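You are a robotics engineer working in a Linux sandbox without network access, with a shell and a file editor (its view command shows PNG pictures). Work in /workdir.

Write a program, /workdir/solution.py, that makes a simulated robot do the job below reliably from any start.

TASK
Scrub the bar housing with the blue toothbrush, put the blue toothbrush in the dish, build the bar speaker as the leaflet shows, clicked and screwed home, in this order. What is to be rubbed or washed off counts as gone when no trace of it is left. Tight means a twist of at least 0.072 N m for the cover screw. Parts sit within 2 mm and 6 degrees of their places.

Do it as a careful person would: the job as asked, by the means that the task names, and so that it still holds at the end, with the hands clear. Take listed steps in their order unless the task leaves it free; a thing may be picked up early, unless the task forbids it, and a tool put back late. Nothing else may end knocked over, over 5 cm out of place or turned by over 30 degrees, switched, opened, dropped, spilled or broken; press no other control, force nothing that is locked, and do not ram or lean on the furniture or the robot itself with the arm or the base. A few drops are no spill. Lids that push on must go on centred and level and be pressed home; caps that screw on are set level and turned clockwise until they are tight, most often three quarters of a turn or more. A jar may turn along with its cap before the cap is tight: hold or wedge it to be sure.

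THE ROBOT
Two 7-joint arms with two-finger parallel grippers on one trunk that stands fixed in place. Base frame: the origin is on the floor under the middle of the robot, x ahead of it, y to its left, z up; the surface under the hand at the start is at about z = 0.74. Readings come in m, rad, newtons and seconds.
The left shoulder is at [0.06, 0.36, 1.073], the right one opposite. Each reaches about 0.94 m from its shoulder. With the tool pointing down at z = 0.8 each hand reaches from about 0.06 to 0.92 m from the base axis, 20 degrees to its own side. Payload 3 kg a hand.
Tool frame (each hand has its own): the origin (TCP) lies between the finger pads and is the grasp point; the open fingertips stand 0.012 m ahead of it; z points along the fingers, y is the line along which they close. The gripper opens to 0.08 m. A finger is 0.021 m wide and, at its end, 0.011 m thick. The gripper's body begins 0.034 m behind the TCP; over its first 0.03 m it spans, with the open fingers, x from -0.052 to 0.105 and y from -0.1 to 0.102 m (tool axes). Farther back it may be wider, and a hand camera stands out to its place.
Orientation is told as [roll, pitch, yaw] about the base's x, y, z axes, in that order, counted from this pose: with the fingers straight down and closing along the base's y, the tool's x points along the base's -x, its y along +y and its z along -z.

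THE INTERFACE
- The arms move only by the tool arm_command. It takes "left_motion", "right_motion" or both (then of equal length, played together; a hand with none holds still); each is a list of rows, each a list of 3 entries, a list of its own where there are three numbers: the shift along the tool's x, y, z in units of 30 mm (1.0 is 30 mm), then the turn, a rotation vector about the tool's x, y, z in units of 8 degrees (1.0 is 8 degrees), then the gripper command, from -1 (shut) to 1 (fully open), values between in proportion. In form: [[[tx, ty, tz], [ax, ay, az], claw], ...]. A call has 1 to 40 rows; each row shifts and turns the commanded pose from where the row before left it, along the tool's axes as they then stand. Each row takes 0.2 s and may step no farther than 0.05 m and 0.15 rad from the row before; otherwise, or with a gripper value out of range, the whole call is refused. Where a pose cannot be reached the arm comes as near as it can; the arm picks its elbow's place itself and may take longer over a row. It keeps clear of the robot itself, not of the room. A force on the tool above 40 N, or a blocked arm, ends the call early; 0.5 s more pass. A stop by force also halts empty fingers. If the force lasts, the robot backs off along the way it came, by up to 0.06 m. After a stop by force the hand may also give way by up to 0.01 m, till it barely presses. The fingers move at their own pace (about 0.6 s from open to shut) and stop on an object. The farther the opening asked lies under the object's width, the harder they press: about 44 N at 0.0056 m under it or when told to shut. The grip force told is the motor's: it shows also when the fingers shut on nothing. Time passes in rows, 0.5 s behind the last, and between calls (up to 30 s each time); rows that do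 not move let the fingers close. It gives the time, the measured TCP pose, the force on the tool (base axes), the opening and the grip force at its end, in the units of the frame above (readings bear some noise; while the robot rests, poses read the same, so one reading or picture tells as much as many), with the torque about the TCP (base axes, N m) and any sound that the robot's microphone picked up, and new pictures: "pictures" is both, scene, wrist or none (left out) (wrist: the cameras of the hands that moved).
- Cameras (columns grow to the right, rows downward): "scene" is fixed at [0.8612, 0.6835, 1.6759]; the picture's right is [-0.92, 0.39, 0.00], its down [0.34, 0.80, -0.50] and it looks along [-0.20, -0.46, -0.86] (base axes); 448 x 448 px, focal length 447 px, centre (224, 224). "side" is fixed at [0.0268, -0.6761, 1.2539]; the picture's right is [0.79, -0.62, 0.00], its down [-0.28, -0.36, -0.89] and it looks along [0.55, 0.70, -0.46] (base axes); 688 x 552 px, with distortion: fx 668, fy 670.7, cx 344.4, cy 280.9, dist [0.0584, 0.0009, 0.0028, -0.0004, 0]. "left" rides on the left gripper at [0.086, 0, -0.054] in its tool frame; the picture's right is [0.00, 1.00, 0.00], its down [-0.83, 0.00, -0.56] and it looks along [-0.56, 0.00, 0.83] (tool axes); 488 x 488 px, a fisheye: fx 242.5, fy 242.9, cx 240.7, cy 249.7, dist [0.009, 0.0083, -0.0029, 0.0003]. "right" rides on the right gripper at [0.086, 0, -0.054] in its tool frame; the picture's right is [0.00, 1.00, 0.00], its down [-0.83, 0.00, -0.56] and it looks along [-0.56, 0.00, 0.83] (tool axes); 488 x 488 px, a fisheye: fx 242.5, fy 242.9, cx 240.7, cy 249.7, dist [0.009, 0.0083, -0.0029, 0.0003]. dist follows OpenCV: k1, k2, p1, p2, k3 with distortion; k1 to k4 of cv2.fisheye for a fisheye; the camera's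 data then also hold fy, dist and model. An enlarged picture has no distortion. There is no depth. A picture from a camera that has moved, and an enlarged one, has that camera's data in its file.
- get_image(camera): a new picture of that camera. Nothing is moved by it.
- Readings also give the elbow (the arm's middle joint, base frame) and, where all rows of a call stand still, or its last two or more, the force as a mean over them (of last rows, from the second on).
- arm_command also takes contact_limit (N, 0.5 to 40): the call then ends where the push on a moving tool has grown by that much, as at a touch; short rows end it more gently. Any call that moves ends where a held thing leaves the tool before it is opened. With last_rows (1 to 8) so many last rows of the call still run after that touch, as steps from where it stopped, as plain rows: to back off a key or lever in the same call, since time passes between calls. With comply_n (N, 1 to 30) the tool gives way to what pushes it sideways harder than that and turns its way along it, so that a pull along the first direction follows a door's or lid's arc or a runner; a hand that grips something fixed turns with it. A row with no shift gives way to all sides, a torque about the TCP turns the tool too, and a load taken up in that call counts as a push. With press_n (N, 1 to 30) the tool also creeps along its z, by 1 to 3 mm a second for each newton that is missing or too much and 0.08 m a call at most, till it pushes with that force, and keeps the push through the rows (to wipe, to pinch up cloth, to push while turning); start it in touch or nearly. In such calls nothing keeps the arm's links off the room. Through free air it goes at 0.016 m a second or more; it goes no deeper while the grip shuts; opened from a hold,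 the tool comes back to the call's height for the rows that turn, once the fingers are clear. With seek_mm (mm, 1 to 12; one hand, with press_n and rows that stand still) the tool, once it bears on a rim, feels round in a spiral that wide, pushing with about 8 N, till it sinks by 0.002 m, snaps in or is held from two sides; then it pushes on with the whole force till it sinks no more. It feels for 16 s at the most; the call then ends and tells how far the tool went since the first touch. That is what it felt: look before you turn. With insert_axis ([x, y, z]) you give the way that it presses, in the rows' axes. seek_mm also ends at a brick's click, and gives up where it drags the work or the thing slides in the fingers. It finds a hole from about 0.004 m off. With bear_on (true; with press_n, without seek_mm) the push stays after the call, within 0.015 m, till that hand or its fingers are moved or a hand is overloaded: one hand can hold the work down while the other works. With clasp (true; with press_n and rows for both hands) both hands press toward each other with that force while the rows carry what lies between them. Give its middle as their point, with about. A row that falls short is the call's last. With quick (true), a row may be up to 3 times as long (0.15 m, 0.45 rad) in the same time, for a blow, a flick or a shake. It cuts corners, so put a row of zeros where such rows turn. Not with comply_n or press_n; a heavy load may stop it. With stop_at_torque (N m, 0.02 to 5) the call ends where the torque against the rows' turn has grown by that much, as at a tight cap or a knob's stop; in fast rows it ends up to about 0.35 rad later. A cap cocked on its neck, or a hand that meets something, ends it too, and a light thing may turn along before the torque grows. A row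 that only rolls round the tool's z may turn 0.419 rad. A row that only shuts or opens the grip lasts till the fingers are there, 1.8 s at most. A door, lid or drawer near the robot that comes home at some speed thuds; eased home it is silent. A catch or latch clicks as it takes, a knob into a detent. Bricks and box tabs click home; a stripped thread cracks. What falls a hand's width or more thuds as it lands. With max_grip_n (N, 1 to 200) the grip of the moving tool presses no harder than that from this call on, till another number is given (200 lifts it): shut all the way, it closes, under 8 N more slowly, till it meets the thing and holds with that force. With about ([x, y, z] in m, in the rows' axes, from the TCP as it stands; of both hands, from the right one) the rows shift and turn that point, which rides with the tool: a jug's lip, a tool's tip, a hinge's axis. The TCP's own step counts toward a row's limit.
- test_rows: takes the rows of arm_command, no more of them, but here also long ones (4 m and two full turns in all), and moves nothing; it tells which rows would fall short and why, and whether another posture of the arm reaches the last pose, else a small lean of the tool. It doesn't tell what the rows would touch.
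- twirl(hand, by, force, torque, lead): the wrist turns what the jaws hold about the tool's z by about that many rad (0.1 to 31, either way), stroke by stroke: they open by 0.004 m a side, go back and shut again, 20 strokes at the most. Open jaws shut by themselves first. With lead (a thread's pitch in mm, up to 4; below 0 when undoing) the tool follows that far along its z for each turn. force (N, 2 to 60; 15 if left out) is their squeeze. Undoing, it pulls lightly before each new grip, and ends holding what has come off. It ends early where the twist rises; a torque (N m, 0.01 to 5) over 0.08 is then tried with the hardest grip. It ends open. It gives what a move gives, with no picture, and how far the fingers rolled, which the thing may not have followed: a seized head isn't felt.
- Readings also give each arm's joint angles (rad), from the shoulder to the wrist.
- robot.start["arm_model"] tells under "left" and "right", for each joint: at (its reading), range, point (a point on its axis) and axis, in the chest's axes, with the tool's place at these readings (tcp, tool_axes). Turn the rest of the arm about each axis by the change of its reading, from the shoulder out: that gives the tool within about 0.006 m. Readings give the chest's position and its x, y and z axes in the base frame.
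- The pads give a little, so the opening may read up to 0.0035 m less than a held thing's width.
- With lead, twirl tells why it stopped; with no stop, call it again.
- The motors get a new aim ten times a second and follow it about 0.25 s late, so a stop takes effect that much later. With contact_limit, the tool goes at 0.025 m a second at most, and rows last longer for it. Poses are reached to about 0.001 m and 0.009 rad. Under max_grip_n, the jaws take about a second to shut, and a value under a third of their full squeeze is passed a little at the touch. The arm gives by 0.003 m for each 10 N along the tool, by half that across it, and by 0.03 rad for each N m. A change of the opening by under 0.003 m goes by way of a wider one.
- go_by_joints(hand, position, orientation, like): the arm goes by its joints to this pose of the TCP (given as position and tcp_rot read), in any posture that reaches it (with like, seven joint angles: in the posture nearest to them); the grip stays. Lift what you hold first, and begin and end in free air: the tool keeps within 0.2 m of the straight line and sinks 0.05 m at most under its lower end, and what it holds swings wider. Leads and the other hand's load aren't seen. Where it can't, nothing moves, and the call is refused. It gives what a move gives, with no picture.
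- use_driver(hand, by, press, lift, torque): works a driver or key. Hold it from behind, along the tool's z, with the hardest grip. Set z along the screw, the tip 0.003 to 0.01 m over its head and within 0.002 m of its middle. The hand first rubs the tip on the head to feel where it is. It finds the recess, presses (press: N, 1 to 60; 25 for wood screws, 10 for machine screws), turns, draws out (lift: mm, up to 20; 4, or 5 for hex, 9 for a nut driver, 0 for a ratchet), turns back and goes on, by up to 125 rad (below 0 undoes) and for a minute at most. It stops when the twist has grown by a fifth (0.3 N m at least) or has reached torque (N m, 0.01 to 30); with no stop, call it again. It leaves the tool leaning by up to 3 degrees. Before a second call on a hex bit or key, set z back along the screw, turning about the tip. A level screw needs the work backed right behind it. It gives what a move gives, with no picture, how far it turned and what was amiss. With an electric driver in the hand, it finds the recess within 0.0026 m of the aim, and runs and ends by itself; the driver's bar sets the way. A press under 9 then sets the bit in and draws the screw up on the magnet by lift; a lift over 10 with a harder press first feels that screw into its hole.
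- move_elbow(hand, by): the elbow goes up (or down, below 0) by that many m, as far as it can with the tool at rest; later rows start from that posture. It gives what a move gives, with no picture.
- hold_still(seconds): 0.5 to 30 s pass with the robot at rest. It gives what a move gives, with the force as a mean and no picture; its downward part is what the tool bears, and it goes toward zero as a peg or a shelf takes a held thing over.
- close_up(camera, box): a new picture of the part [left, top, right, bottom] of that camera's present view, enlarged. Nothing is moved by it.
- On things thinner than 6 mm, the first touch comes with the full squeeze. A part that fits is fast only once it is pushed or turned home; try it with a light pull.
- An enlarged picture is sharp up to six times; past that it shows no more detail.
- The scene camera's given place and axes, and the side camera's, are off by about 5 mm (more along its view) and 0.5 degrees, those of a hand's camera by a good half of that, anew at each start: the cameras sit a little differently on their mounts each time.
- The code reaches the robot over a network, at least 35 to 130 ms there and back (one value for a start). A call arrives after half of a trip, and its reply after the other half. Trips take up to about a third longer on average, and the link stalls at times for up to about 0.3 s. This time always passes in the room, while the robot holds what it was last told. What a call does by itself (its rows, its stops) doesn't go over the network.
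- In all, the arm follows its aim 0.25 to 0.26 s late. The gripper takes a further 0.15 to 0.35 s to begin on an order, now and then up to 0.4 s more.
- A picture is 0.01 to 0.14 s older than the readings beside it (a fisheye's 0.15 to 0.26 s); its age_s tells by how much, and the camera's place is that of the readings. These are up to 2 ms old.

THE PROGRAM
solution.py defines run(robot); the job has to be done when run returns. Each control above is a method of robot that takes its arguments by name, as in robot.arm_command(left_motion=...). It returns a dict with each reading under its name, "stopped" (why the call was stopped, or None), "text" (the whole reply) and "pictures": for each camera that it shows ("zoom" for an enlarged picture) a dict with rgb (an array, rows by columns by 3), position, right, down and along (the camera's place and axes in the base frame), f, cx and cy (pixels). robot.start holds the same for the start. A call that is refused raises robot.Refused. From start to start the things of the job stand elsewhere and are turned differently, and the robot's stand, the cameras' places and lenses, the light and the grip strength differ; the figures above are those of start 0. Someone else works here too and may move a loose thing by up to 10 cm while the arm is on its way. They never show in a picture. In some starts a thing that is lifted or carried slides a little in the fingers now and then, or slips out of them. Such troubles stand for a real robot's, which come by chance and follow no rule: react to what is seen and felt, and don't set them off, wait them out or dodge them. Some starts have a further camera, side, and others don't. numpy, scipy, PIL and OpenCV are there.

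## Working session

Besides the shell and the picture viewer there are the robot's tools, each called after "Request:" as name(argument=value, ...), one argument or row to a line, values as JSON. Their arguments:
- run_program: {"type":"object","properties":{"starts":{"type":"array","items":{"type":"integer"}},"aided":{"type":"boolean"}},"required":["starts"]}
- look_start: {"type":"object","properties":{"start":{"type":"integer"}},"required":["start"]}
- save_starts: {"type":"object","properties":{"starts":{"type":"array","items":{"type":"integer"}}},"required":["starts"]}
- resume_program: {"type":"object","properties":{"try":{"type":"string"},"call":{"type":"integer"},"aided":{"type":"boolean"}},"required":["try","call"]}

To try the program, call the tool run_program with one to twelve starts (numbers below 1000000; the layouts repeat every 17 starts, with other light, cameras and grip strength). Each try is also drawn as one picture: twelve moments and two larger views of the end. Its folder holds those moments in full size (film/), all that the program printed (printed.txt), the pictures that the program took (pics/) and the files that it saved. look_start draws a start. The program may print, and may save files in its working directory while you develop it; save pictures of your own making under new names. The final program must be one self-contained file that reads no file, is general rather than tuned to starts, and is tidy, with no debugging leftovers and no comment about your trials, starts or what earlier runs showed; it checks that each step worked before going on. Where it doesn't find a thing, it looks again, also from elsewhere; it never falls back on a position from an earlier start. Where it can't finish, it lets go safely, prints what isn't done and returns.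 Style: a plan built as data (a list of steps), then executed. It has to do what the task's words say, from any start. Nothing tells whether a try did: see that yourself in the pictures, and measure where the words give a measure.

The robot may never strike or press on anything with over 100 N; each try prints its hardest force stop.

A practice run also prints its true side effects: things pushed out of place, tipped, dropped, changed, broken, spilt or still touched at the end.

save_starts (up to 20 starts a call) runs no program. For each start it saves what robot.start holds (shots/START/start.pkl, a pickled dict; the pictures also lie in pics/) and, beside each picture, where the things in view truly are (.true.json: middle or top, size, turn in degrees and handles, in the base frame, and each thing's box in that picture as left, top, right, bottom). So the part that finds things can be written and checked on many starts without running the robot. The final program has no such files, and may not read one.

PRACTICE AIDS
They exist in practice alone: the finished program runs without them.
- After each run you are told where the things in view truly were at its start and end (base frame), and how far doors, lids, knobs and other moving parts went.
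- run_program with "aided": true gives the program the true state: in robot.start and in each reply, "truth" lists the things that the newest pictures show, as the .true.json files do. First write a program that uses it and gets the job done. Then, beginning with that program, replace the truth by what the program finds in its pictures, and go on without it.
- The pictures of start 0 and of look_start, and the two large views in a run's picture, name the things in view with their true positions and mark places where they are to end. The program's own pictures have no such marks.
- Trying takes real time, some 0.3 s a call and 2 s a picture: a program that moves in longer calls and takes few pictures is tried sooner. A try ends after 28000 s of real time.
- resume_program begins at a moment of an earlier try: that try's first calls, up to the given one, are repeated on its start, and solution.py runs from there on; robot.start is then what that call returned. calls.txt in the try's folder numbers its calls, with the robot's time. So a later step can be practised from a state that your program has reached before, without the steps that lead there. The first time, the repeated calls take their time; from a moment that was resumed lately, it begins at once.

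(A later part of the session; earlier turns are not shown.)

```bash
cd /workdir; cat src/1_geometry.py src/2_things.py src/3_relief.py
```

```text
"""Scrub the bar housing, put the toothbrush in the dish, and build the bar speaker.

Every thing has a model made of convex solids. The models serve to find the things in the pictures of the hand
cameras, to measure their poses by their edges, and to keep the hands clear of them. The job is the list PLAN.
Lengths are in mm, angles in degrees and forces in N; poses are 4 x 4 matrices in the base frame.
"""
import re
from contextlib import suppress
from dataclasses import dataclass, field, replace
from functools import cache, cached_property
from itertools import combinations, product

import cv2
import numpy as np
from numpy.linalg import inv, norm
from scipy.spatial import ConvexHull
from scipy.spatial.transform import Rotation

TABLE = 740.0
UP = np.array([0.0, 0.0, 1.0])
CREASE = 40  # a sharper bend between two faces shows as a line


# ---------------------------------------------------------------------------------------------------------------------
# Geometry

def frame(position=(0, 0, 0), axes=np.eye(3)):
    result = np.eye(4)
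    result[:3, :3], result[:3, 3] = axes, position
    return result


def pose(x=0, y=0, z=0, roll=0, pitch=0, yaw=0):
    return frame((x, y, z), Rotation.from_euler("xyz", [roll, pitch, yaw], degrees=True).as_matrix())


def carried(by, points):
    """Points of the frame `by`, told in its parent frame; `by` may be a stack of frames."""
    by = np.asarray(by)
    moved = np.asarray(points) @ np.swapaxes(by[..., :3, :3], -1, -2)
    return moved + (by[:3, 3] if by.ndim == 2 else by[..., None, :3, 3])


def nudged(start, change):
    """A pose shifted by change[:3] and turned about its own origin by the rotation vector change[3:]."""
    change = np.array(change, float)
    result = np.tile(start, change.shape[:-1] + (1, 1))
    result[..., :3, :3] = Rotation.from_rotvec(change[..., 3:], degrees=True).as_matrix() @ start[:3, :3]
    result[..., :3, 3] += change[..., :3]
    return result


def change_between(start, end):
    turn = Rotation.from_matrix(end[:3, :3] @ start[:3, :3].T).as_rotvec(degrees=True)
    return np.r_[end[:3, 3] - start[:3, 3], turn]


def raised(start, height):
    return frame(UP * height) @ start


def unit(vectors):
    return vectors / np.maximum(norm(vectors, axis=-1, keepdims=True), 1e-9)


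def angle_between(a, b):
    return np.degrees(np.arccos(np.clip((unit(a) * unit(b)).sum(-1), -1, 1)))


def lots(count, columns=1):
    """Evenly spread numbers between 0 and 1."""
    return np.arange(count)[:, None] * np.sqrt([2, 3, 5, 7, 11, 13][:columns]) % 1


class Solid:
    """A convex body of one colour: the hull of some points. An unlined one shows no creases."""

    def __init__(self, points, colour=None, lined=True):
        hull = ConvexHull(np.array(points, float))
        self.colour, self.lined = colour, lined
        self.corners = hull.points[hull.vertices]
        self.triangles, self.normals = hull.points[hull.simplices], hull.equations[:, :3]
        self.planes, face = np.unique(hull.equations.round(5) + 0.0, axis=0, return_inverse=True)
        self.edges = np.array([[*np.delete(self.triangles[i], k, axis=0), self.normals[i], self.normals[j]]
                               for i, neighbours in enumerate(hull.neighbors) for k, j in enumerate(neighbours)
                               if j > i and face[i] != face[j]])
        self.edges = self.edges[lined | (angle_between(self.edges[:, 2], self.edges[:, 3]) < CREASE)]


def circle(radius, z, at=(0, 0), span=(0, 360)):
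    steps = max(2, round((span[1] - span[0]) / (10 if radius > 12 else 20)))
    angles = np.radians(np.linspace(*span, steps + 1))
    radius = radius * (1 + (angles[1] - angles[0]) ** 2 / 10)
    return np.c_[at[0] + radius * np.cos(angles), at[1] + radius * np.sin(angles), np.full(steps + 1, z)]


def oblong(half, z, at=(0, 0), corner=0):
    """The closed outline of a level rectangle, with rounded corners if `corner` gives their radius."""
    signs = [(1, 1), (-1, 1), (-1, -1), (1, -1)]
    centres = [np.add(at, np.multiply(sign, np.subtract(half, corner))) for sign in signs]
    points = np.vstack([circle(corner, z, centre, (90 * k, 90 * k + 90)) if corner else [[*centre, z]]
                        for k, centre in enumerate(centres)])
    return np.vstack([points, points[:1]])


def drum(radius, heights, colour, at=(0, 0), top_radius=None, lined=True):
    return Solid(np.vstack([circle(radius, heights[0], at), circle(top_radius or radius, heights[1], at)]),
                 colour, lined)


def block(half, heights, colour, at=(0, 0), corner=0, lined=True):
    return Solid(np.vstack([oblong(half, z, at, corner) for z in heights]), colour, lined)


def pillow(half, heights, rounding, colour):
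    """A block with all its edges rounded."""
    return Solid(np.vstack([oblong(np.subtract(half, rounding * (1 - np.cos(angle))), z, corner=rounding * np.cos(angle))
                            for angle in np.radians([0, 28, 56, 84]) for sag in [rounding * (1 - np.sin(angle))]
                            for z in (heights[0] + sag, heights[1] - sag)]), colour)


def line(points, facing=UP):
    """A line drawn on a surface."""
    return np.array([[a, b, facing, facing] for a, b in zip(points[:-1], points[1:])], float)


class Shape:
    """Solids and lines in one frame, with sample points along their edges and on their skin."""

    def __init__(self, *pieces):
        self.solids = [piece for piece in pieces if isinstance(piece, Solid)]
        self.lines = [piece for piece in pieces if not isinstance(piece, Solid)]
        self.corners = np.vstack([solid.corners for solid in self.solids])
        self.middle = (self.corners.min(0) + self.corners.max(0)) / 2
        self.radius = norm(self.corners - self.middle, axis=1).max()
        self.planes = np.vstack([solid.planes for solid in self.solids])
        self.firsts = np.cumsum([0] + [len(solid.planes) for solid in self.solids[:-1]])

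    @cached_property
    def edges(self):
        """Per sample: point, direction, the normals of both sides, length, whether it is a crease, and a lot."""
        edges = np.vstack([solid.edges for solid in self.solids] + self.lines)
        lengths = norm(edges[:, 1] - edges[:, 0], axis=1)
        counts = np.ceil(lengths / 1.2).astype(int)
        share = np.concatenate([(np.arange(count) + 0.5) / count for count in counts if count])
        start, end, left, right = np.repeat(edges, counts, axis=0).transpose(1, 0, 2)
        bend = angle_between(left, right)
        return (start + (end - start) * share[:, None], unit(end - start), left, right,
                np.repeat(lengths / np.maximum(counts, 1), counts), (bend > CREASE) | (bend < 0.01),
                lots(len(share))[:, 0])

    @cached_property
    def skin(self):
        """Per sample: point, normal and the number of its solid."""
        triangles = np.vstack([solid.triangles for solid in self.solids])
        areas = np.cumsum(norm(np.cross(triangles[:, 1] - triangles[:, 0], triangles[:, 2] - triangles[:, 0]), axis=1))
        lot = lots(900, 3)
        chosen = np.searchsorted(areas, lot[:, 0] * areas[-1])
        weights = np.diff(np.sort(lot[:, 1:], axis=1), prepend=0, append=1)
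        points = (triangles[chosen] * weights[..., None]).sum(1)
        normals = np.vstack([solid.normals for solid in self.solids])[chosen]
        owner = np.repeat(np.arange(len(self.solids)), [len(solid.triangles) for solid in self.solids])[chosen]
        bare = self.gap(points + 0.05 * normals) > 0
        return points[bare], normals[bare], owner[bare]

    def gap(self, points):
        return np.maximum.reduceat(points @ self.planes[:, :3].T + self.planes[:, 3], self.firsts, axis=-1).min(-1)

    def hides(self, points, eye):
        """Which of the points the shape hides from the eye."""
        rays = eye - points
        along = np.clip(((self.middle - points) * rays).sum(1) / (rays * rays).sum(1), 0, 1)
        result = norm(points + rays * along[:, None] - self.middle, axis=1) < self.radius
        if result.any():
            here = (points[result] @ self.planes[:, :3].T + self.planes[:, 3] + 0.15).astype(np.float32)
            rise = (self.planes[:, :3] @ eye + self.planes[:, 3] + 0.15).astype(np.float32) - here
            crossing = -here / np.where(rise == 0, 1e-9, rise)
            enters = np.maximum.reduceat(np.where(rise < 0, crossing, 0), self.firsts, axis=1)
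            leaves = np.minimum.reduceat(np.where(rise < 0, 1, crossing), self.firsts, axis=1)
            result[result] = (np.maximum(enters, 0) < np.minimum(leaves, 1)).any(1)
        return result
# ---------------------------------------------------------------------------------------------------------------------
# The things. Each stands upright on z = 0 of its frame, turned as it belongs in the housing, whose length is along y.

# Ranges of red and blue against green and of brightness, as logarithms, with the mat's own taken off.
COLOURS = {
    "mat": [(-0.04, 0.05), (-0.04, 0.04), (-1.3, 0.5)],
    "tan": [(0.27, 0.44), (-0.54, -0.28), (-1.2, 0.3)],
    "dark": [(0.09, 0.25), (-0.16, -0.04), (-3.0, -0.55)],
    "grey": [(0.11, 0.18), (-0.12, -0.06), (-1.0, 0.05)],
    "white": [(0.10, 0.20), (-0.22, -0.09), (-0.4, 0.9)],
    "steel": [(0.07, 0.19), (-0.17, -0.04), (-1.0, 0.9)],
    "red": [(0.5, 1.7), (-0.35, 0.0), (-2.2, 0.2)],
    "green": [(-0.7, 0.0), (-0.66, -0.2), (-1.7, 0.2)],
    "purple": [(0.24, 0.7), (0.18, 0.8), (-1.5, 0.3)],
    "blue": [(-0.7, -0.03), (0.14, 0.8), (-1.7, 0.2)],
    "yellow": [(0.3, 0.5), (-1.5, -0.75), (-1.4, 0.2)],
}
SIGNS = (-1, 1)
QUARTERS = list(product(SIGNS, SIGNS))
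ALONG_X, ALONG_Y, ANY_YAW = (90, 270), (0, 180), tuple(range(0, 360, 15))
SKEWS = (0, 12, -12, 24, -24, 36, -36)


@dataclass(eq=False)
class Grip:
    """How the pads take a thing from above: over which points, with which yaws, and how far down, best first."""
    tops: tuple
    width: float
    yaws: tuple
    bites: tuple
    tilts: tuple = (0, 10, -10, 20, -20, 30, -30, 38, -38, 45, -45, 51, -51)
    force: float = 200
    skews: tuple = (0,)  # errors of yaw that the pads put right by turning the thing


@dataclass(eq=False)
class Kind:
    name: str
    shape: Shape
    turns: int = 1  # how many times in a full turn about its z it is the same; 24 stands for round
    grips: tuple = ()  # the best first
    rests: tuple = (pose(),)  # the ways in which it may lie
    least: float = 0.3  # the quality that a fit must have
    swing: float = None  # the most that it is turned, if only one of its ways round counts
    lookalikes: tuple = ()  # yaws at which it looks nearly the same


@dataclass(eq=False)
class Body:
    kind: Kind
    pose: np.ndarray
    views: tuple = ()  # the pictures that showed it where it now is

    @property
    def shape(self):
        return self.kind.shape

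    @property
    def middle(self):
        return carried(self.pose, self.shape.middle)

    @property
    def corners(self):
        return carried(self.pose, self.shape.corners)

    def gap(self, points):
        return self.shape.gap(carried(inv(self.pose), points))

    def hides(self, points, eye):
        back = inv(self.pose)
        return self.shape.hides(carried(back, points), carried(back, eye))


SCREW_PLACES = [(38.5 * i, 181 * j) for i, j in QUARTERS]
BOARD_PINS = [(0, -29), (-19, 29), (19, 29)]
FLOOR, RIM = 12.5, 35.0


def housing_shape():
    pieces = [block((47.8, 199.7), (9, FLOOR), "dark", lined=False), line(oblong((45.4, 197.3), FLOOR)),
              line(oblong((47.8, 199.7), RIM)), line(oblong((45.4, 197.3), RIM)),
              drum(20.7, (FLOOR, 19), "dark"), *(line(circle(radius, 19)) for radius in (18.7, 12.4, 10.5))]
    for side in SIGNS:
        pieces += [block((1.2, 199.7), (9, RIM), "dark", (46.6 * side, 0), lined=False),
                   block((47.8, 1.2), (9, RIM), "dark", (0, 198.5 * side), lined=False),
                   drum(7.5, (FLOOR, 22.5), "dark", (0, 181 * side), 6.7), line(circle(5.45, 22.5, (0, 181 * side))),
                   block((1.25, 12), (11, 21), "dark", (34.15 * side, 56))]
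    for i, j in QUARTERS:
        post = (0, 118 * j + 36 * i)
        rib = [circle(radius, 24.4, span=(25, 65)) * (i, j, 1) for radius in (31.1, 33)]
        pieces += [drum(4.9, (11, 30.8), "dark", post), drum(2.45, (30.8, 39), "dark", post),
                   block((5.85, 1.25), (11, 21), "dark", (29.55 * i, 56 + 13.3 * j))]
        for seat in (np.array([0, 118 * side, 0]) for side in SIGNS):
            pieces += [Solid(np.vstack([*rib, *(arc * (1, 1, 0.5) for arc in rib)]) + seat, "dark", lined=False),
                       line(np.vstack([rib[0], rib[1][::-1], rib[0][:1]]) + seat)]
    for at in SCREW_PLACES:
        pieces += [drum(5.45, (11, RIM), "dark", at), line(circle(2.65, RIM, at))]
    for at in BOARD_PINS:
        pieces += [drum(3.3, (11, 25.6), "dark", at), drum(1.55, (25.6, 31.2), "dark", at)]
    return Shape(*pieces)


def driver_shape():
    window = np.vstack([circle(25.15, 8.5, span=(-25, 25)), circle(19.6, 10.6, span=(-25, 25))[::-1]])
    windows = [carried(pose(yaw=yaw), window) for yaw in (0, 90, 180, 270)]
    return Shape(drum(28.95, (2.95, 3.15), "white"), drum(24.9, (0, 8.2), "steel", lined=False),
                 drum(25, (8.2, 10.4), "steel", top_radius=19.3, lined=False),
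                 *(Solid(np.vstack([corners, corners - 0.2 * UP]), "dark") for corners in windows),
                 drum(17.95, (10.4, 16.3), "steel", lined=False), drum(17.95, (16.3, 23.6), "dark", lined=False),
                 drum(16.65, (23.6, 25.85), "white"), block((1.2, 9.2), (10.8, 16.85), "white", (22.8, 0)))


def brush_shape():
    """The brush lies along y with its head at -y and its bristles down; its axis is at z = 12."""
    profile = [(-62, 2.7, 2.3), (-42, 2.7, 2.4), (-20, 4.2, 3.5), (2, 6.4, 5.4), (16, 6.3, 5.4), (28, 5.6, 4.6),
               (58, 6.6, 5.6), (78, 6.3, 5.4), (88, 4.8, 4.0), (95.5, 1.5, 1.2)]
    rings = [circle(1, 0)[:, [0, 2, 1]] * (wide, 0, high) + (0, y, 12) for y, wide, high in profile]
    head = [(side * x, y, z) for side in SIGNS for z in (9.6, 14.2)
            for x, y in [(2.7, -61), (6.2, -69), (6.2, -89.5), (3.7, -93.5)]]
    return Shape(*(Solid(np.vstack(pair), "blue" if k in (3, 6) else "white", lined=False)
                   for k, pair in enumerate(zip(rings, rings[1:]))),
                 Solid(head, "white"), block((5, 11.5), (0, 9.6), "steel", (0, -80)))


def electric_driver_shape():
    """The bit's tip is at z = 0."""
    arm = [(5.1, 1.15), (1.15, 1.15), (1.15, 5.1)]
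    cross = [(i * x, j * y, 220) for i, j in [(1, 1), (-1, 1), (-1, -1), (1, -1)] for x, y in arm[::i * j]]
    panel = oblong((13.2, 36.6), 0, (0, 152.6))[:, [0, 2, 1]]
    return Shape(pillow((20.65, 20.65), (112, 220), 5, "blue"), line(cross + cross[:1]),
                 *(line(panel + (0, 20.7 * side, 0), (0, side, 0)) for side in SIGNS),
                 Solid(np.vstack([circle(14.2, 112), circle(14.2, 93), circle(7, 86)]), "dark", lined=False),
                 Solid(np.vstack([circle(3.3, 86), circle(3.3, 7), circle(0.8, 0)]), lined=False),
                 block((9, 4), (98.2, 106.2), "red", (-22, 0)))


HOUSING = Kind("housing", housing_shape(), least=0.2)
NEST = Kind("nest", Shape(
    block((67.8, 221.8), (0, 7.2), "tan"), *(block((8, 149.7), (7.2, 21.4), "tan", (57.7 * side, 0)) for side in SIGNS),
    *(block((29.7, 9), (7.2, 21.4), "tan", (0, 210.9 * side)) for side in SIGNS)))
FULL_NEST = Kind("housing in its nest", Shape(
    *NEST.shape.solids, block((47.8, 199.7), (7.2, RIM), "dark", lined=False), line(oblong((47.8, 199.7), RIM))), 2)
BATTERY = Kind("battery", Shape(pillow((31.8, 11), (0, 18), 3, "purple")), 2,
               [Grip([(x, 0, 15) for x in (0, 16, -16, 22, -22)], 22, ALONG_Y, (8, 6, 4), skews=SKEWS),
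                Grip([(0, 0, 15)], 63.6, ALONG_X, (8, 6, 4))])
GASKET = Kind("gasket", Shape(
    *(Solid(np.vstack([circle(radius, z, span=(start, start + 20)) for radius in (23.9, 29) for z in (0, 5)]), "grey",
            lined=False) for start in range(0, 360, 20)),
    *(line(circle(radius, z)) for radius in (23.5, 29) for z in (0, 5))), 24, [Grip([(0, 0, 5)], 58, ANY_YAW, (4.2,))])
DRIVER = Kind("driver", driver_shape(), 1, [Grip([(0, 0, 22.8)], 36, ANY_YAW, (8, 6))], lookalikes=(0, 90, 180, 270))
BOARD = Kind("main board", Shape(
    block((25, 35), (0, 1.6), "green"), block((8, 9.75), (1.6, 14.8), "steel", (-9.1, 10)),
    block((5.1, 9.55), (1.6, 9), "white", (11, -8)), line(oblong((2.05, 6.6), 9, (11, -8))),
    *(line(circle(radius, 1.6, at)) for at in BOARD_PINS for radius in (2, 3.15))), 1,
    [Grip([(-9.1, 13, 14.8), (-9.1, 10, 14.8)], 16, ALONG_X, (9, 6.5, 4.5)),
     Grip([(-9.1, 10, 14.8)], 19.5, ALONG_Y, (9, 6.5, 4.5))])
PLUG = Kind("blue plug", Shape(block((5.95, 10.95), (6, 19.4), "blue"), block((1.8, 6), (0, 6), None),
                               block((3.9, 7), (19.4, 19.6), None)), 2,
            [Grip([(0, 0, 19.4)], width, yaws, (10, 7), skews=SKEWS[:5]) for width, yaws in [(22, ALONG_Y), (12, ALONG_X)]],
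            rests=(pose(), pose(pitch=90)))
CLAMP = Kind("clamp", Shape(block((7.9, 43), (13.8, 21.8), "white"),
                            *(drum(6.1, (0, 13.8), "steel", (0, 36 * side)) for side in SIGNS)), 2,
             [Grip([(0, y, 21.8) for y in (0, 15, -15)], 16, ALONG_X, (7, 5), skews=SKEWS)])
TUBE = Kind("bass tube", Shape(drum(11.45, (0, 31), "red"), line(circle(9.5, 31))), 24,
            [Grip([(0, 0, 31)], 23, ANY_YAW, (12, 8))], rests=(pose(), pose(roll=90)))
COVER = Kind("cover", Shape(
    block((47.9, 200), (4.3, 6.7), "dark"), block((27.85, 200), (6.7, 27.3), "dark"),
    block((15, 30), (27.3, 27.4), "white"), block((45, 197), (0, 4.3), None, lined=False),
    *(line(circle(3.4, 6.7, at)) for at in SCREW_PLACES), *(line(circle(4.4, 27.3, (0, 181 * side))) for side in SIGNS),
    *(line(oblong((17, 1.28), 27.3, (0, side * y))) for side in SIGNS for y in range(75, 146, 7))), 1,
    [Grip([(0, 0, 27.3)], 55.7, ALONG_X, (15, 11))], swing=90)
FOOT = Kind("rubber foot", Shape(
    Solid(np.vstack([circle(8.9, 5.9), circle(8.9, 13.9), circle(7.95, 15.1)]), "grey"),
    Solid(np.vstack([circle(3.9, 5.9), circle(3.9, 0.8), circle(2.8, 0)]), "grey")), 24,
    [Grip([(0, 0, 14.5)], 18, ANY_YAW, (7.5, 5.5, 3.5))], rests=(pose(), pose(roll=90), pose(roll=44)))
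SCREW = Kind("screw", Shape(Solid(np.vstack([circle(4.45, 9.7), circle(4.45, 12.7), circle(3.6, 13.8)]), "steel"),
                            drum(2.45, (0, 9.7), "steel"), line(circle(2.9, 13.8))), 24,
             [Grip([(0, 0, 13.8)], 9, ANY_YAW, (5, 3.8), force=20)], rests=(pose(), pose(roll=79)))
BRUSH = Kind("toothbrush", brush_shape(), 1, [Grip([(0, 22, 16)], 12.5, (270,), (13.5, 10), tilts=(-20, -12, -4))])
DISH = Kind("dish", Shape(
    block((32, 117), (0, 4), "white", corner=11, lined=False), line(oblong((35, 120), 16, corner=14)),
    *(block((2, 110), (0, 16), "white", (33 * side, 0), lined=False) for side in SIGNS),
    *(block((28, 2), (0, 16), "white", (0, 118 * side), lined=False) for side in SIGNS)), 2)
ELECTRIC_DRIVER = Kind("electric driver", electric_driver_shape(), 1,
                       [Grip([(0, 0, 220)], 41.3, ALONG_X, (41,), tilts=(0,))])
TOOL_BLOCK = Kind("tool block", Shape(block((35, 95), (0, 70), "tan"),
                                      *(line(circle(4.8, 70, (0, 42 * side))) for side in SIGNS)), 2, least=0.18)
HAND_DRIVER = Kind("hand driver", Shape(Solid(np.vstack([circle(11, 84), circle(16, 175), circle(11, 191)]), "yellow"),
                                        drum(3.3, (0, 84), None)), 24)
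LEAFLET = Kind("leaflet", Shape(Solid([(x, 210 * side, z) for side in SIGNS
                                       for x, z in [(0, 0), (150, 287), (150, 286), (0.5, 0)]], "white")), least=0.2, swing=25)

PALM = Kind("palm", Shape(block((22, 103), (-112, -34), None), block((12, 16), (-80, -42), None, at=(-39, 0))))
FINGER = Kind("finger", Shape(
    block((9, 6), (-5.5, 12), None, at=(0, 6)),
    Solid([(x, y, z) for x in (-10.5, 10.5) for y, z in [(0, -5.5), (13, -5.5), (25, -21), (25, -34), (4, -34)]])))
MOUNT = frame((86, 0, -54), np.array([[0, 1, 0], [-0.8268, 0, -0.5625], [-0.5625, 0, 0.8268]]).T)
MOUNT_SPREAD = (2, 2, 4, 0.3, 0.3, 0.3)


def hand_bodies(tool, opening):
    return [Body(PALM, tool), *(Body(FINGER, tool @ pose(yaw=yaw) @ pose(y=opening / 2)) for yaw in (0, 180))]
# ---------------------------------------------------------------------------------------------------------------------
# The bench seen from above

class Grid:
    """Square cells over a level rectangle: rows run along x, columns along y."""

    def __init__(self, low, high, cell):
        self.low, self.cell = np.array(low[:2], float), cell
        self.size = tuple(np.ceil((np.array(high[:2]) - self.low) / cell).astype(int) + 1)

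    def places(self, z=0.0):
        x, y = (np.indices(self.size) * self.cell) + self.low[:, None, None]
        return np.stack([x, y, np.broadcast_to(z, self.size)], -1)

    def index(self, points):
        cells = np.clip(np.rint((points[..., :2] - self.low) / self.cell), 0, np.subtract(self.size, 1)).astype(int)
        return cells[..., 0], cells[..., 1]

    def disc(self, radius):
        steps = np.arange(-int(radius / self.cell), int(radius / self.cell) + 1) * self.cell
        return (np.hypot(*np.meshgrid(steps, steps)) <= radius + 0.2 * self.cell).astype(np.uint8)


class Relief:
    """The heights and colours of the bodies' upper sides. What stays above it can come and go vertically."""

    def __init__(self, bodies, grid, ground=TABLE):
        self.grid, self.widened = grid, {}
        self.heights, self.colours = np.full(grid.size, ground, np.float32), np.full(grid.size, "", "U8")
        places = grid.places()
        for body in bodies:
            for solid in body.shape.solids:
                rows, columns = grid.index(carried(body.pose, solid.corners))
                window = np.s_[rows.min():rows.max() + 1, columns.min():columns.max() + 1]
                planes = solid.planes @ inv(body.pose)
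                steep = np.where(np.abs(planes[:, 2]) < 1e-4, 1e-4, planes[:, 2])
                levels = -(places[window][..., :2] @ planes[:, :2].T + planes[:, 3]) / steep
                top = levels[..., steep > 0].min(-1)
                higher = (top >= levels[..., steep < 0].max(-1)) & (top > self.heights[window])
                self.heights[window][higher], self.colours[window][higher] = top[higher], solid.colour or ""

    def under(self, points, margin=0.0):
        """The greatest height within the margin of each point."""
        if margin not in self.widened:
            self.widened[margin] = cv2.dilate(self.heights, self.grid.disc(margin))
        return self.widened[margin][self.grid.index(points)]

    def headroom(self, points, margin=0.0):
        return (points[..., 2] - self.under(points, margin)).min(-1)


def around(point, half, cell):
    return Grid(np.subtract(point[:2], half), np.add(point[:2], half), cell)
```

```bash
cd /workdir; cat src/4_vision.py
```

```text
# ---------------------------------------------------------------------------------------------------------------------
# Seeing

def sample(image, pixels):
    """The image's values at these pixels."""
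    rows = pixels.reshape(-1, pixels.shape[-2], 2).astype(np.float32)
    values = cv2.remap(image, rows, None, cv2.INTER_LINEAR, borderMode=cv2.BORDER_REPLICATE)
    return values.reshape(pixels.shape[:-1] + image.shape[2:])


def blurred(image, sigma):
    return cv2.GaussianBlur(image, (0, 0), sigma)


def tints(rgb):
    """Red and blue against green, and brightness, as logarithms."""
    red, green, blue = np.moveaxis(np.log(rgb + 8), -1, 0)
    return np.stack([red - green, blue - green, (red + green + blue) / 3], -1)


def likeness(tint, colour):
    """How well tints, told against the mat's, suit a colour: from 0 to 1."""
    low, high = np.array(COLOURS[colour], np.float32).T
    beyond = np.maximum(np.maximum(low - tint, tint - high), 0) / np.float32([0.035, 0.035, 0.15])
    return np.exp(-(beyond ** 2).sum(-1))


def mat_tint(rgb):
    """The tint of the bluish mat that fills much of this picture."""
    tint = tints(blurred(rgb.astype(np.float32), 1.5))[::3, ::3].reshape(-1, 3)
    tint = tint[tint[:, 1] - tint[:, 0] > 0.12]
    middle = np.median(tint, 0)
    for _ in range(5):
        middle = np.median(tint[norm(tint[:, :2] - middle[:2], axis=1) < 0.05], 0)
    return middle


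@dataclass
class Eye:
    """A hand's camera: where it sits on the tool, and the tint that the table's mat has in its pictures."""
    mount: np.ndarray
    mat: np.ndarray = None


class View:
    """An enlarged picture, with the pose and the opening of the hand that took it."""

    def __init__(self, picture, eye, tool, opening):
        self.eye, self.tool, self.hand = eye, tool, hand_bodies(tool, opening)
        self.rgb = picture["rgb"].astype(np.float32)
        self.focal, self.centre = picture["f"], np.array([picture["cx"], picture["cy"]]) - 0.5
        self.size = np.array(self.rgb.shape[1::-1])
        self.maps = {}

    @property
    def camera(self):
        return self.tool @ self.eye.mount

    def project(self, points):
        """The pixels of the points, and the picture's scale there in pixels per mm."""
        local = carried(inv(self.camera), points)
        scale = self.focal / np.maximum(local[..., 2], 1)
        return local[..., :2] * scale[..., None] + self.centre, scale

    def shows(self, points, others=()):
        """Which points are in the picture, not hidden by the hand or by the other bodies."""
        pixels = self.project(points)[0]
        seen = ((pixels > 3) & (pixels < self.size - 4)).all(1)
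        for body in [*self.hand, *others]:
            if seen.any():
                seen[seen] = ~body.hides(points[seen], self.camera[:3, 3])
        return seen

    @cached_property
    def tint(self):
        return tints(blurred(self.rgb, 1.0)) - self.eye.mat

    @cached_property
    def slopes(self):
        """Per pixel: the squared colour gradient, in units of a faint edge, as a vector of twice its angle."""
        smooth = blurred(self.rgb, 1.1)
        across, down = np.gradient(smooth, axis=1), np.gradient(smooth, axis=0)
        slopes = np.stack([(across ** 2 - down ** 2).sum(2), 2 * (across * down).sum(2)], -1)
        slopes /= blurred(smooth.mean(2), 2)[..., None] + 30
        return slopes / (12 * np.quantile(norm(slopes, axis=2), 0.35) + 0.03)

    def edge_map(self, sigma):
        sigma = round(max(sigma, 1))
        if sigma not in self.maps:
            size = norm(self.slopes, axis=2, keepdims=True)
            self.maps[sigma] = blurred(self.slopes / (size + 2 * np.sqrt(size) + 1e-6), sigma) * max(sigma / 2, 1)
        return self.maps[sigma]

    def colour_map(self, colour):
        if colour not in self.maps:
            self.maps[colour] = likeness(self.tint, colour)
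        return self.maps[colour]

    def outline(self, body, others, spacing=5):
        """The body's edge samples that this view shows: points, directions, and lengths in pixels."""
        points, directions, left, right, lengths, crease, lot = body.shape.edges
        to_eye = carried(inv(body.pose), self.camera[:3, 3]) - points
        front, back = (to_eye * left).sum(1) > 0, (to_eye * right).sum(1) > 0
        placed = carried(body.pose, points)
        pixels, scale = self.project(placed)
        lengths = lengths * scale * norm(np.cross(unit(to_eye), directions), axis=1)
        kept = np.flatnonzero(((front != back) | (front & crease)) & (lot < lengths / spacing))
        kept = kept[self.shows(placed[kept], [body, *others])]
        return points[kept], directions[kept], np.maximum(lengths[kept], spacing)

    def crossings(self, points, directions):
        """Pixels and scale of edge samples, and the direction across the edge in the picture."""
        pixels, scale = self.project(points)
        along = unit(self.project(points + 0.1 * directions)[0] - pixels)
        return pixels, scale, along[:, ::-1] * (1, -1)

    def nearest_edges(self, pixels, across, window):
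        """The offset of the likeliest edge across each sample, in pixels, and its strength from 0 to 1."""
        steps = np.arange(-np.ceil(2.5 * window) - 1, np.ceil(2.5 * window) + 2)
        slopes = sample(self.slopes, pixels[:, None] + across[:, None] * steps[:, None])
        profile = np.sqrt(np.maximum((slopes * doubled(across)[:, None]).sum(-1), 0))
        before, here, after = profile[:, :-2], profile[:, 1:-1], profile[:, 2:]
        strength = here ** 2 / (here ** 2 + here + 1) * ((here >= before) & (here >= after))
        offsets = steps[1:-1] + (after - before) / np.maximum(4 * here - 2 * before - 2 * after, 1e-6)
        best = np.arange(len(pixels)), (strength * np.exp(-(steps[1:-1] / window) ** 2 / 2)).argmax(1)
        return np.where(strength[best] > 0, offsets[best], 0), strength[best]

    def colour_match(self, body, poses, others):
        """Per pose, the summed likeness of the skin samples that this view shows; and how many those are."""
        points, normals, owner = body.shape.skin
        placed = carried(body.pose, points)
        facing = (unit(self.camera[:3, 3] - placed) * (normals @ body.pose[:3, :3].T)).sum(1)
        kept = np.flatnonzero(facing > np.maximum(2 * lots(len(points), 4)[:, 3], 0.2))
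        kept = kept[self.shows(placed[kept], [body, *others])]
        colours = np.array([solid.colour or "" for solid in body.shape.solids])[owner[kept]]
        total = np.zeros(len(poses))
        for colour in set(colours) - {""}:
            pixels = self.project(carried(poses, points[kept[colours == colour]]))[0]
            total += sample(self.colour_map(colour), pixels).sum(1)
        return total, (colours != "").sum()


def doubled(directions):
    x, y = directions.T
    return np.c_[x * x - y * y, 2 * x * y]


@dataclass
class Guess:
    """Where a body may be: near its pose, shifted along and turned about the axes of `pivot` by about `spread`."""
    body: Body
    spread: tuple
    pivot: np.ndarray = None
    odds: float = 1.0  # below 1 for an unusual way to lie
    floor: float = 0.0  # no corner can be lower

    def __post_init__(self):
        self.spread = np.array(self.spread, float)
        if self.pivot is None:
            self.pivot = frame(self.body.middle)

    def poses(self, changes):
        return self.pivot @ nudged(np.eye(4), changes) @ inv(self.pivot) @ self.body.pose


@dataclass(eq=False)
class Fit:
    """A measured body; `edges` and `colour` tell from 0 to 1 how well the pictures bear it out."""
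    body: Body
    edges: float = 0.0
    colour: float = 0.0
    seen: float = 0.0
    odds: float = 1.0

    @property
    def quality(self):
        return self.edges * (0.3 + 0.7 * self.colour) * self.odds

    @property
    def good(self):
        return self.seen > 60 and self.quality > self.body.kind.least


def scan(guess, views, others, centre=np.zeros(6), share=2.0, count=500):
    """Try many changes within that share of the guess's spread; returns the best score and change, and their step."""
    travel = share * guess.spread * np.r_[1, 1, 1, [np.radians(guess.body.shape.radius)] * 3]
    step = 0.6 * max(np.prod(1 + 1.5 * travel) / count, 1) ** (1 / max((travel > 1).sum(), 1))
    changes = centre + ((lots(count, 6) + 0.5) % 1 * 2 - 1) * share * guess.spread
    poses = guess.poses(changes)
    body = replace(guess.body, pose=poses[0])
    edges, colours, lengths, skin = np.zeros(count), np.zeros(count), 1e-6, 1e-6
    for view in views:
        scale = min(view.project(body.middle)[1], 15)
        points, directions, weights = view.outline(body, others, np.clip(body.shape.radius * scale / 10, 4, 20))
        if len(points):
            across = view.crossings(carried(body.pose, points), directions @ body.pose[:3, :3].T)[2]
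            found = sample(view.edge_map(step * scale), view.project(carried(poses, points))[0])
            edges, lengths = edges + (found * doubled(across)).sum(-1) @ weights, lengths + weights.sum()
            total, samples = view.colour_match(body, poses, others)
            colours, skin = colours + total, skin + samples
    scores = edges / lengths + 0.5 * colours / skin
    return scores.max(), changes[scores.argmax()], step


def refine(guess, views, others, change=np.zeros(6), window=1.0, eye=None):
    """Draw the body's edges onto the pictures' edges. With `eye`, that camera's mount is corrected as well."""
    spreads = np.r_[guess.spread, MOUNT_SPREAD if eye else np.zeros(6)] + 1e-4
    state, mount = np.r_[change, np.zeros(6)], eye and eye.mount
    for step, share in enumerate([1, 1, 0.7, 0.5, 0.35, 0.25, 0.25]):
        body = replace(guess.body, pose=guess.poses(state[:6]))
        if step in (0, 3):
            outlines = [(view, *view.outline(body, others)) for view in views]
        rows = [edge_equations(view, body, guess.pivot, *outline, window * share)
                for view, *outline in outlines if len(outline[0])]
        if not rows:
            return Fit(body)
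        jacobian, misses, strengths, lengths, blurs = map(np.concatenate, zip(*rows))
        delta = np.zeros(12)
        for _ in range(4):
            left = misses - jacobian @ delta
            weights = strengths * lengths / 40 / blurs ** 2 / (1 + (left / np.maximum(blurs, window * share / 2)) ** 2)
            delta = np.linalg.solve((jacobian.T * weights) @ jacobian + np.diag(spreads ** -2),
                                    (jacobian.T * weights) @ misses - state / spreads ** 2)
        state = state + delta
        if eye:
            eye.mount = mount @ nudged(np.eye(4), state[6:])
    body = replace(guess.body, pose=guess.poses(state[:6]))
    support = strengths * np.exp(-((misses - jacobian @ delta) / blurs) ** 2 / 8)
    totals, samples = zip(*[view.colour_match(body, body.pose[None], others) for view in views])
    return Fit(body, support @ lengths / lengths.sum(), (sum(totals)[0] + 2) / (sum(samples) + 3), lengths.sum())


def edge_equations(view, body, pivot, points, directions, lengths, window):
    """How far each edge sample misses its edge, in mm, and how changes of the body and the camera alter that."""
    points = carried(body.pose, points)
    pixels, scale, across = view.crossings(points, directions @ body.pose[:3, :3].T)
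    offsets, strengths = view.nearest_edges(pixels, across, max(window * np.median(scale), 1.2))
    camera = view.camera
    pull = np.c_[across, -((pixels - view.centre) * across).sum(1) / view.focal] @ camera[:3, :3].T
    columns = []
    for about, sign in ((pivot, 1), (camera, -1)):
        local = sign * pull @ about[:3, :3]
        columns += [local, np.radians(np.cross(carried(inv(about), points), local))]
    return np.hstack(columns), offsets / scale, strengths, lengths, np.hypot(0.5 / scale, 0.15)


def measure(guesses, views, others, tries=3):
    """The best fit among the likeliest of some guesses, each narrowed down from coarse to fine."""
    fits = [Fit(guesses[0].body)]
    scans = [(scan(guess, views, others), guess) for guess in guesses]
    scans.sort(key=lambda entry: -entry[0][0] * entry[1].odds)
    for (_, change, step), guess in scans[:tries]:
        for share in (1, 0.5, 0.25, 0.12):
            if step > 1.2:
                _, change, step = scan(guess, views, others, change, share)
        fit = refine(guess, views, others, change, 1.5 * step)
        sunk = max(guess.floor - fit.body.corners[:, 2].min(), 0)
        fits.append(replace(fit, odds=guess.odds / (1 + (sunk / 2) ** 2)))
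    return max(fits, key=lambda fit: fit.quality)


def fit_mount(body, views, others):
    """Measure a body on the table, and with it where the camera of the views sits; returns the fit and the mount."""
    eye, equations, results = views[0].eye, [], []
    eye.mount = MOUNT
    for view in views:
        point = carried(view.camera, (0, 0, 180))
        seen = measure([Guess(body, (3.5, 3.5, 4, 0, 0, 0.7), frame(point))], [view], others).body
        equations.append(np.c_[-view.camera[:3, :3], np.eye(3)[:, :2], np.radians(np.cross(UP, point - body.middle)),
                               carried(seen.pose @ inv(body.pose), point) - point])
    for system in map(np.vstack, combinations(equations, len(views) - 1)):
        *shift, x, y, yaw = np.linalg.lstsq(system[:, :-1], system[:, -1], rcond=None)[0]
        eye.mount, fit = MOUNT @ frame(shift), Fit(replace(body, pose=nudged(body.pose, (x, y, 0, 0, 0, yaw))))
        for window in (2, 1):
            fit = refine(Guess(fit.body, (3, 3, 0, 0, 0, 1)), views, others, window=window, eye=eye)
        results.append((fit, eye.mount))
    return max(results, key=lambda result: result[0].edges)


def mosaic(views, colours, grid, height, others, floor=TABLE):
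    """How well each cell at this height suits each colour in the views that see it best; and which cells are seen.
    A cell counts as unseen where the hand or one of the other bodies is on its line of sight to the floor."""
    coarse = Grid(grid.low, grid.low + np.subtract(grid.size, 1) * grid.cell, max(grid.cell, 5)).places(height)
    sums, total = {colour: np.zeros(grid.size, np.float32) for colour in colours}, np.zeros(grid.size, np.float32)
    stretch = np.diag([grid.cell / max(grid.cell, 5)] * 2 + [1])
    for view in views:
        eye = view.camera[:3, 3]
        points = eye + (coarse - eye) * (eye[2] - floor - 1) / (eye[2] - height)
        clear = cv2.erode(view.shows(points.reshape(-1, 3)).reshape(coarse.shape[:2]).astype(np.uint8), None) > 0
        clear[clear] = view.shows(points[clear], others)
        if not clear.any():
            continue
        weights = clear * unit(eye - points)[..., 2] ** 6 * view.project(points)[1] ** 2
        lens = np.array([[view.focal, 0, view.centre[0]], [0, view.focal, view.centre[1]], [0, 0, 1]])
        plane = np.array([[0, grid.cell, grid.low[0]], [grid.cell, 0, grid.low[1]], [0, 0, height], [0, 0, 1]])
        weights = warped(weights.astype(np.float32), stretch, grid)
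        weights *= warped(np.ones(view.rgb.shape[:2], np.float32), lens @ inv(view.camera)[:3] @ plane, grid) > 0.99
        total += weights
        for colour in colours:
            sums[colour] += weights * warped(view.colour_map(colour), lens @ inv(view.camera)[:3] @ plane, grid)
    return {colour: sums[colour] / (total + 1e-6) for colour in colours}, total > 1e-4


def warped(image, to_image, grid):
    return cv2.warpPerspective(image, to_image, grid.size[::-1], flags=cv2.INTER_LINEAR | cv2.WARP_INVERSE_MAP)


def resting(kind, rest):
    """The pose in which the kind lies so on z = 0, with its middle over the origin."""
    turned = Body(kind, rest)
    return frame(-np.r_[turned.middle[:2], turned.corners[:, 2].min()]) @ rest


def spins(kind, rest):
    """Whether the kind, lying so, is the same at any yaw."""
    return kind.turns == 24 and abs(rest[2, 2]) > 0.99


def sightings(kind, views, area, others, floor, count):
    """The places at which the colours suit the kind as seen from above, best first, as (score, x, y, yaw, rest)."""
    size = kind.shape.radius
    grid = Grid(area[0] - size - 8, area[1] + size + 8, max(1.0, size / 30))
    within = ((grid.places()[..., :2] > area[0]) & (grid.places()[..., :2] < area[1])).all(-1)
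    relief = Relief(others, grid)
    taken = (relief.under(grid.places(), 2.5) > floor + 1.2) | (relief.heights < floor - 3)
    tall = [body for body in others if body.corners[:, 2].max() > floor + 10]
    found = []
    for rest in kind.rests:
        span = (-kind.swing, kind.swing) if kind.swing else (0, 180 if kind.turns == 2 else 360)
        yaws = [0] if spins(kind, rest) else np.arange(*span, np.clip(700 / size, 3, 30))
        patch = around((0, 0), grid.cell * np.ceil((size + 6) / grid.cell + 2), grid.cell)
        tops = [Relief([Body(kind, pose(yaw=yaw) @ resting(kind, rest))], patch, 0) for yaw in yaws]
        for top in tops:
            top.colours[top.heights > 80] = ""
        colours, counts = np.unique(tops[0].colours[tops[0].colours != ""], return_counts=True)
        key = colours[counts.argmax()]
        height = floor + 0.8 * tops[0].heights[tops[0].colours == key].mean()
        maps, seen = mosaic(views, colours, grid, height, tall, floor)
        blobs = cv2.connectedComponents(((maps[key] > 0.5) | ~seen).astype(np.uint8))[1]
        too_big = (np.bincount(blobs.ravel())[blobs] > 5 * counts.sum()) & (blobs > 0) & (size < 60)
        maps, scores = {colour: maps[colour] * ~taken * np.float32(1 - 0.5 * too_big) for colour in colours}, []
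        for top in tops:
            inside = (top.heights > 0).astype(np.uint8)
            ring = cv2.dilate(inside, patch.disc(4 + 2 * grid.cell)) - cv2.dilate(inside, patch.disc(grid.cell))
            kernels = {colour: (top.colours == colour) / counts.sum() for colour in colours}
            kernels[key] = kernels[key] - 0.8 * ring / ring.sum()
            scores.append(sum(cv2.filter2D(maps[colour], -1, kernels[colour].astype(np.float32)) for colour in colours))
        best, which = np.max(scores, 0) * within, np.argmax(scores, 0)
        for _ in range(count):
            cell = np.unravel_index(best.argmax(), best.shape)
            if best[cell] < 0.1:
                break
            found.append((best[cell], *(grid.low + np.array(cell) * grid.cell), yaws[which[cell]], rest))
            cv2.circle(best, cell[::-1], int(0.7 * size / grid.cell), 0, -1)
    found.sort(key=lambda entry: -entry[0])
    return [entry for k, entry in enumerate(found)
            if all(norm(np.subtract(entry[1:3], better[1:3])) > 0.3 * size for better in found[:k])]


def ways_to_lie(body, floor, loose, turn):
    """Guesses for a body whose place from above is about known: flat on the floor, or raised and leaning."""
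    kind, guesses = body.kind, []
    rest = min(kind.rests, key=lambda rest: angle_between(rest[2, :3], body.pose[2, :3]))
    odds = 1.0 if rest is kind.rests[0] else 0.9
    turn = 0 if spins(kind, rest) else turn
    for level, play, tilt, chance in [(0, 0.1, 0.1, 1), (9, 3, 0.7, 0.93), (2, 2, 9, 0.88)][:3 if kind.grips else 1]:
        start = levelled(body.pose, rest[2, :3]) if tilt < 5 else body.pose
        start = frame(np.r_[body.middle[:2] - Body(kind, start).middle[:2],
                            floor + level - Body(kind, start).corners[:, 2].min()]) @ start
        guesses.append(Guess(Body(kind, start), (loose, loose, play, tilt, tilt, turn), None, odds * chance,
                             floor + (level > 5) * 5))
    return guesses


def other_rests(body, floor):
    """Guesses for all the ways in which a small body may lie at its place, if it has several."""
    kind = body.kind
    return [Guess(Body(kind, pose(*body.middle[:2], floor, yaw=yaw) @ resting(kind, rest)),
                  (1.5, 1.5, 0.1, 0.1, 0.1, 0) if spins(kind, rest) else (1.5, 1.5, 0.3, 1.5, 1.5, 9),
                  odds=1.0 if rest is kind.rests[0] else 0.9)
            for rest in kind.rests if len(kind.rests) > 1 for yaw in ([0] if spins(kind, rest) else range(0, 360, 30))]


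def levelled(start, axis):
    """The pose turned by the least that brings this axis of its own upright."""
    turn = Rotation.align_vectors([UP], [start[:3, :3] @ axis])[0]
    return frame(start[:3, 3], turn.as_matrix() @ start[:3, :3])


def best_views(views, body, others, count=3):
    """The views that show most of the body, and most clearly."""
    points = carried(body.pose, body.shape.skin[0][::10])
    worth = [view.shows(points, [other for other in others if other.middle[2] > body.middle[2] + 10]).mean() ** 2
             * view.project(body.middle)[1] for view in views]
    return [views[k] for k in np.argsort(worth)[::-1][:count] if worth[k] > 0.02 * max(worth)]


def search(kind, views, area, others, count=1, floor=TABLE):
    """The fits of the kind in the views, best first; the search ends once `count` of them are beyond doubt."""
    fits, size = [], kind.shape.radius
    for score, x, y, yaw, rest in sightings(kind, views, area, others, floor, count + 5):
        sure = [fit for fit in fits if fit.quality > kind.least + 0.15]
        if len(sure) >= count and all(norm(fit.body.middle[:2] - (x, y)) > size for fit in sure):
            continue
        flips = [0] if kind.turns == 2 or kind.swing or kind.lookalikes or spins(kind, rest) else [0, 180]
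        starts = [Body(kind, pose(x, y, floor, yaw=yaw + flip) @ resting(kind, rest)) for flip in flips]
        loose = 1 + size / 40 + np.ptp(starts[0].corners[:, 2]) / 12
        guesses = [guess for start in starts for guess in ways_to_lie(start, floor, loose, np.clip(400 / size, 3, 12))]
        chosen = best_views(views, starts[0], others, 3 if size < 80 else 6)
        fit = measure(guesses + other_rests(starts[0], floor), chosen, others, tries=5)
        if kind.lookalikes:
            turned = [Guess(Body(kind, fit.body.pose @ pose(yaw=yaw)), (0.2, 0.2, 0.1, 0.1, 0.1, 6), odds=fit.odds)
                      for yaw in kind.lookalikes]
            fit = measure(turned, chosen, others, len(turned))
        fit.body.views, fit.odds = tuple(chosen), fit.odds * min(1, 0.5 + 0.7 * score)
        rivals = [other for other in fits if norm(other.body.middle - fit.body.middle) < max(size, 12)]
        if fit.seen > 60 and all(fit.quality > other.quality for other in rivals):
            fits = [other for other in fits if other not in rivals] + [fit]
    return sorted(fits, key=lambda fit: -fit.quality)


def mat_area(views, area):
    """The corners of the level rectangle that the mat covers within the area."""
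    grid = Grid(*area, 3)
    mat = cv2.morphologyEx((mosaic(views, ["mat"], grid, TABLE, [])[0]["mat"] > 0.8).astype(np.uint8),
                           cv2.MORPH_OPEN, grid.disc(9))
    cells = [np.flatnonzero(mat.sum(axis) > 0.2 * mat.sum(axis).max())[[0, -1]] for axis in (1, 0)]
    return grid.low + np.transpose(cells) * grid.cell + [[2], [-2]]
```

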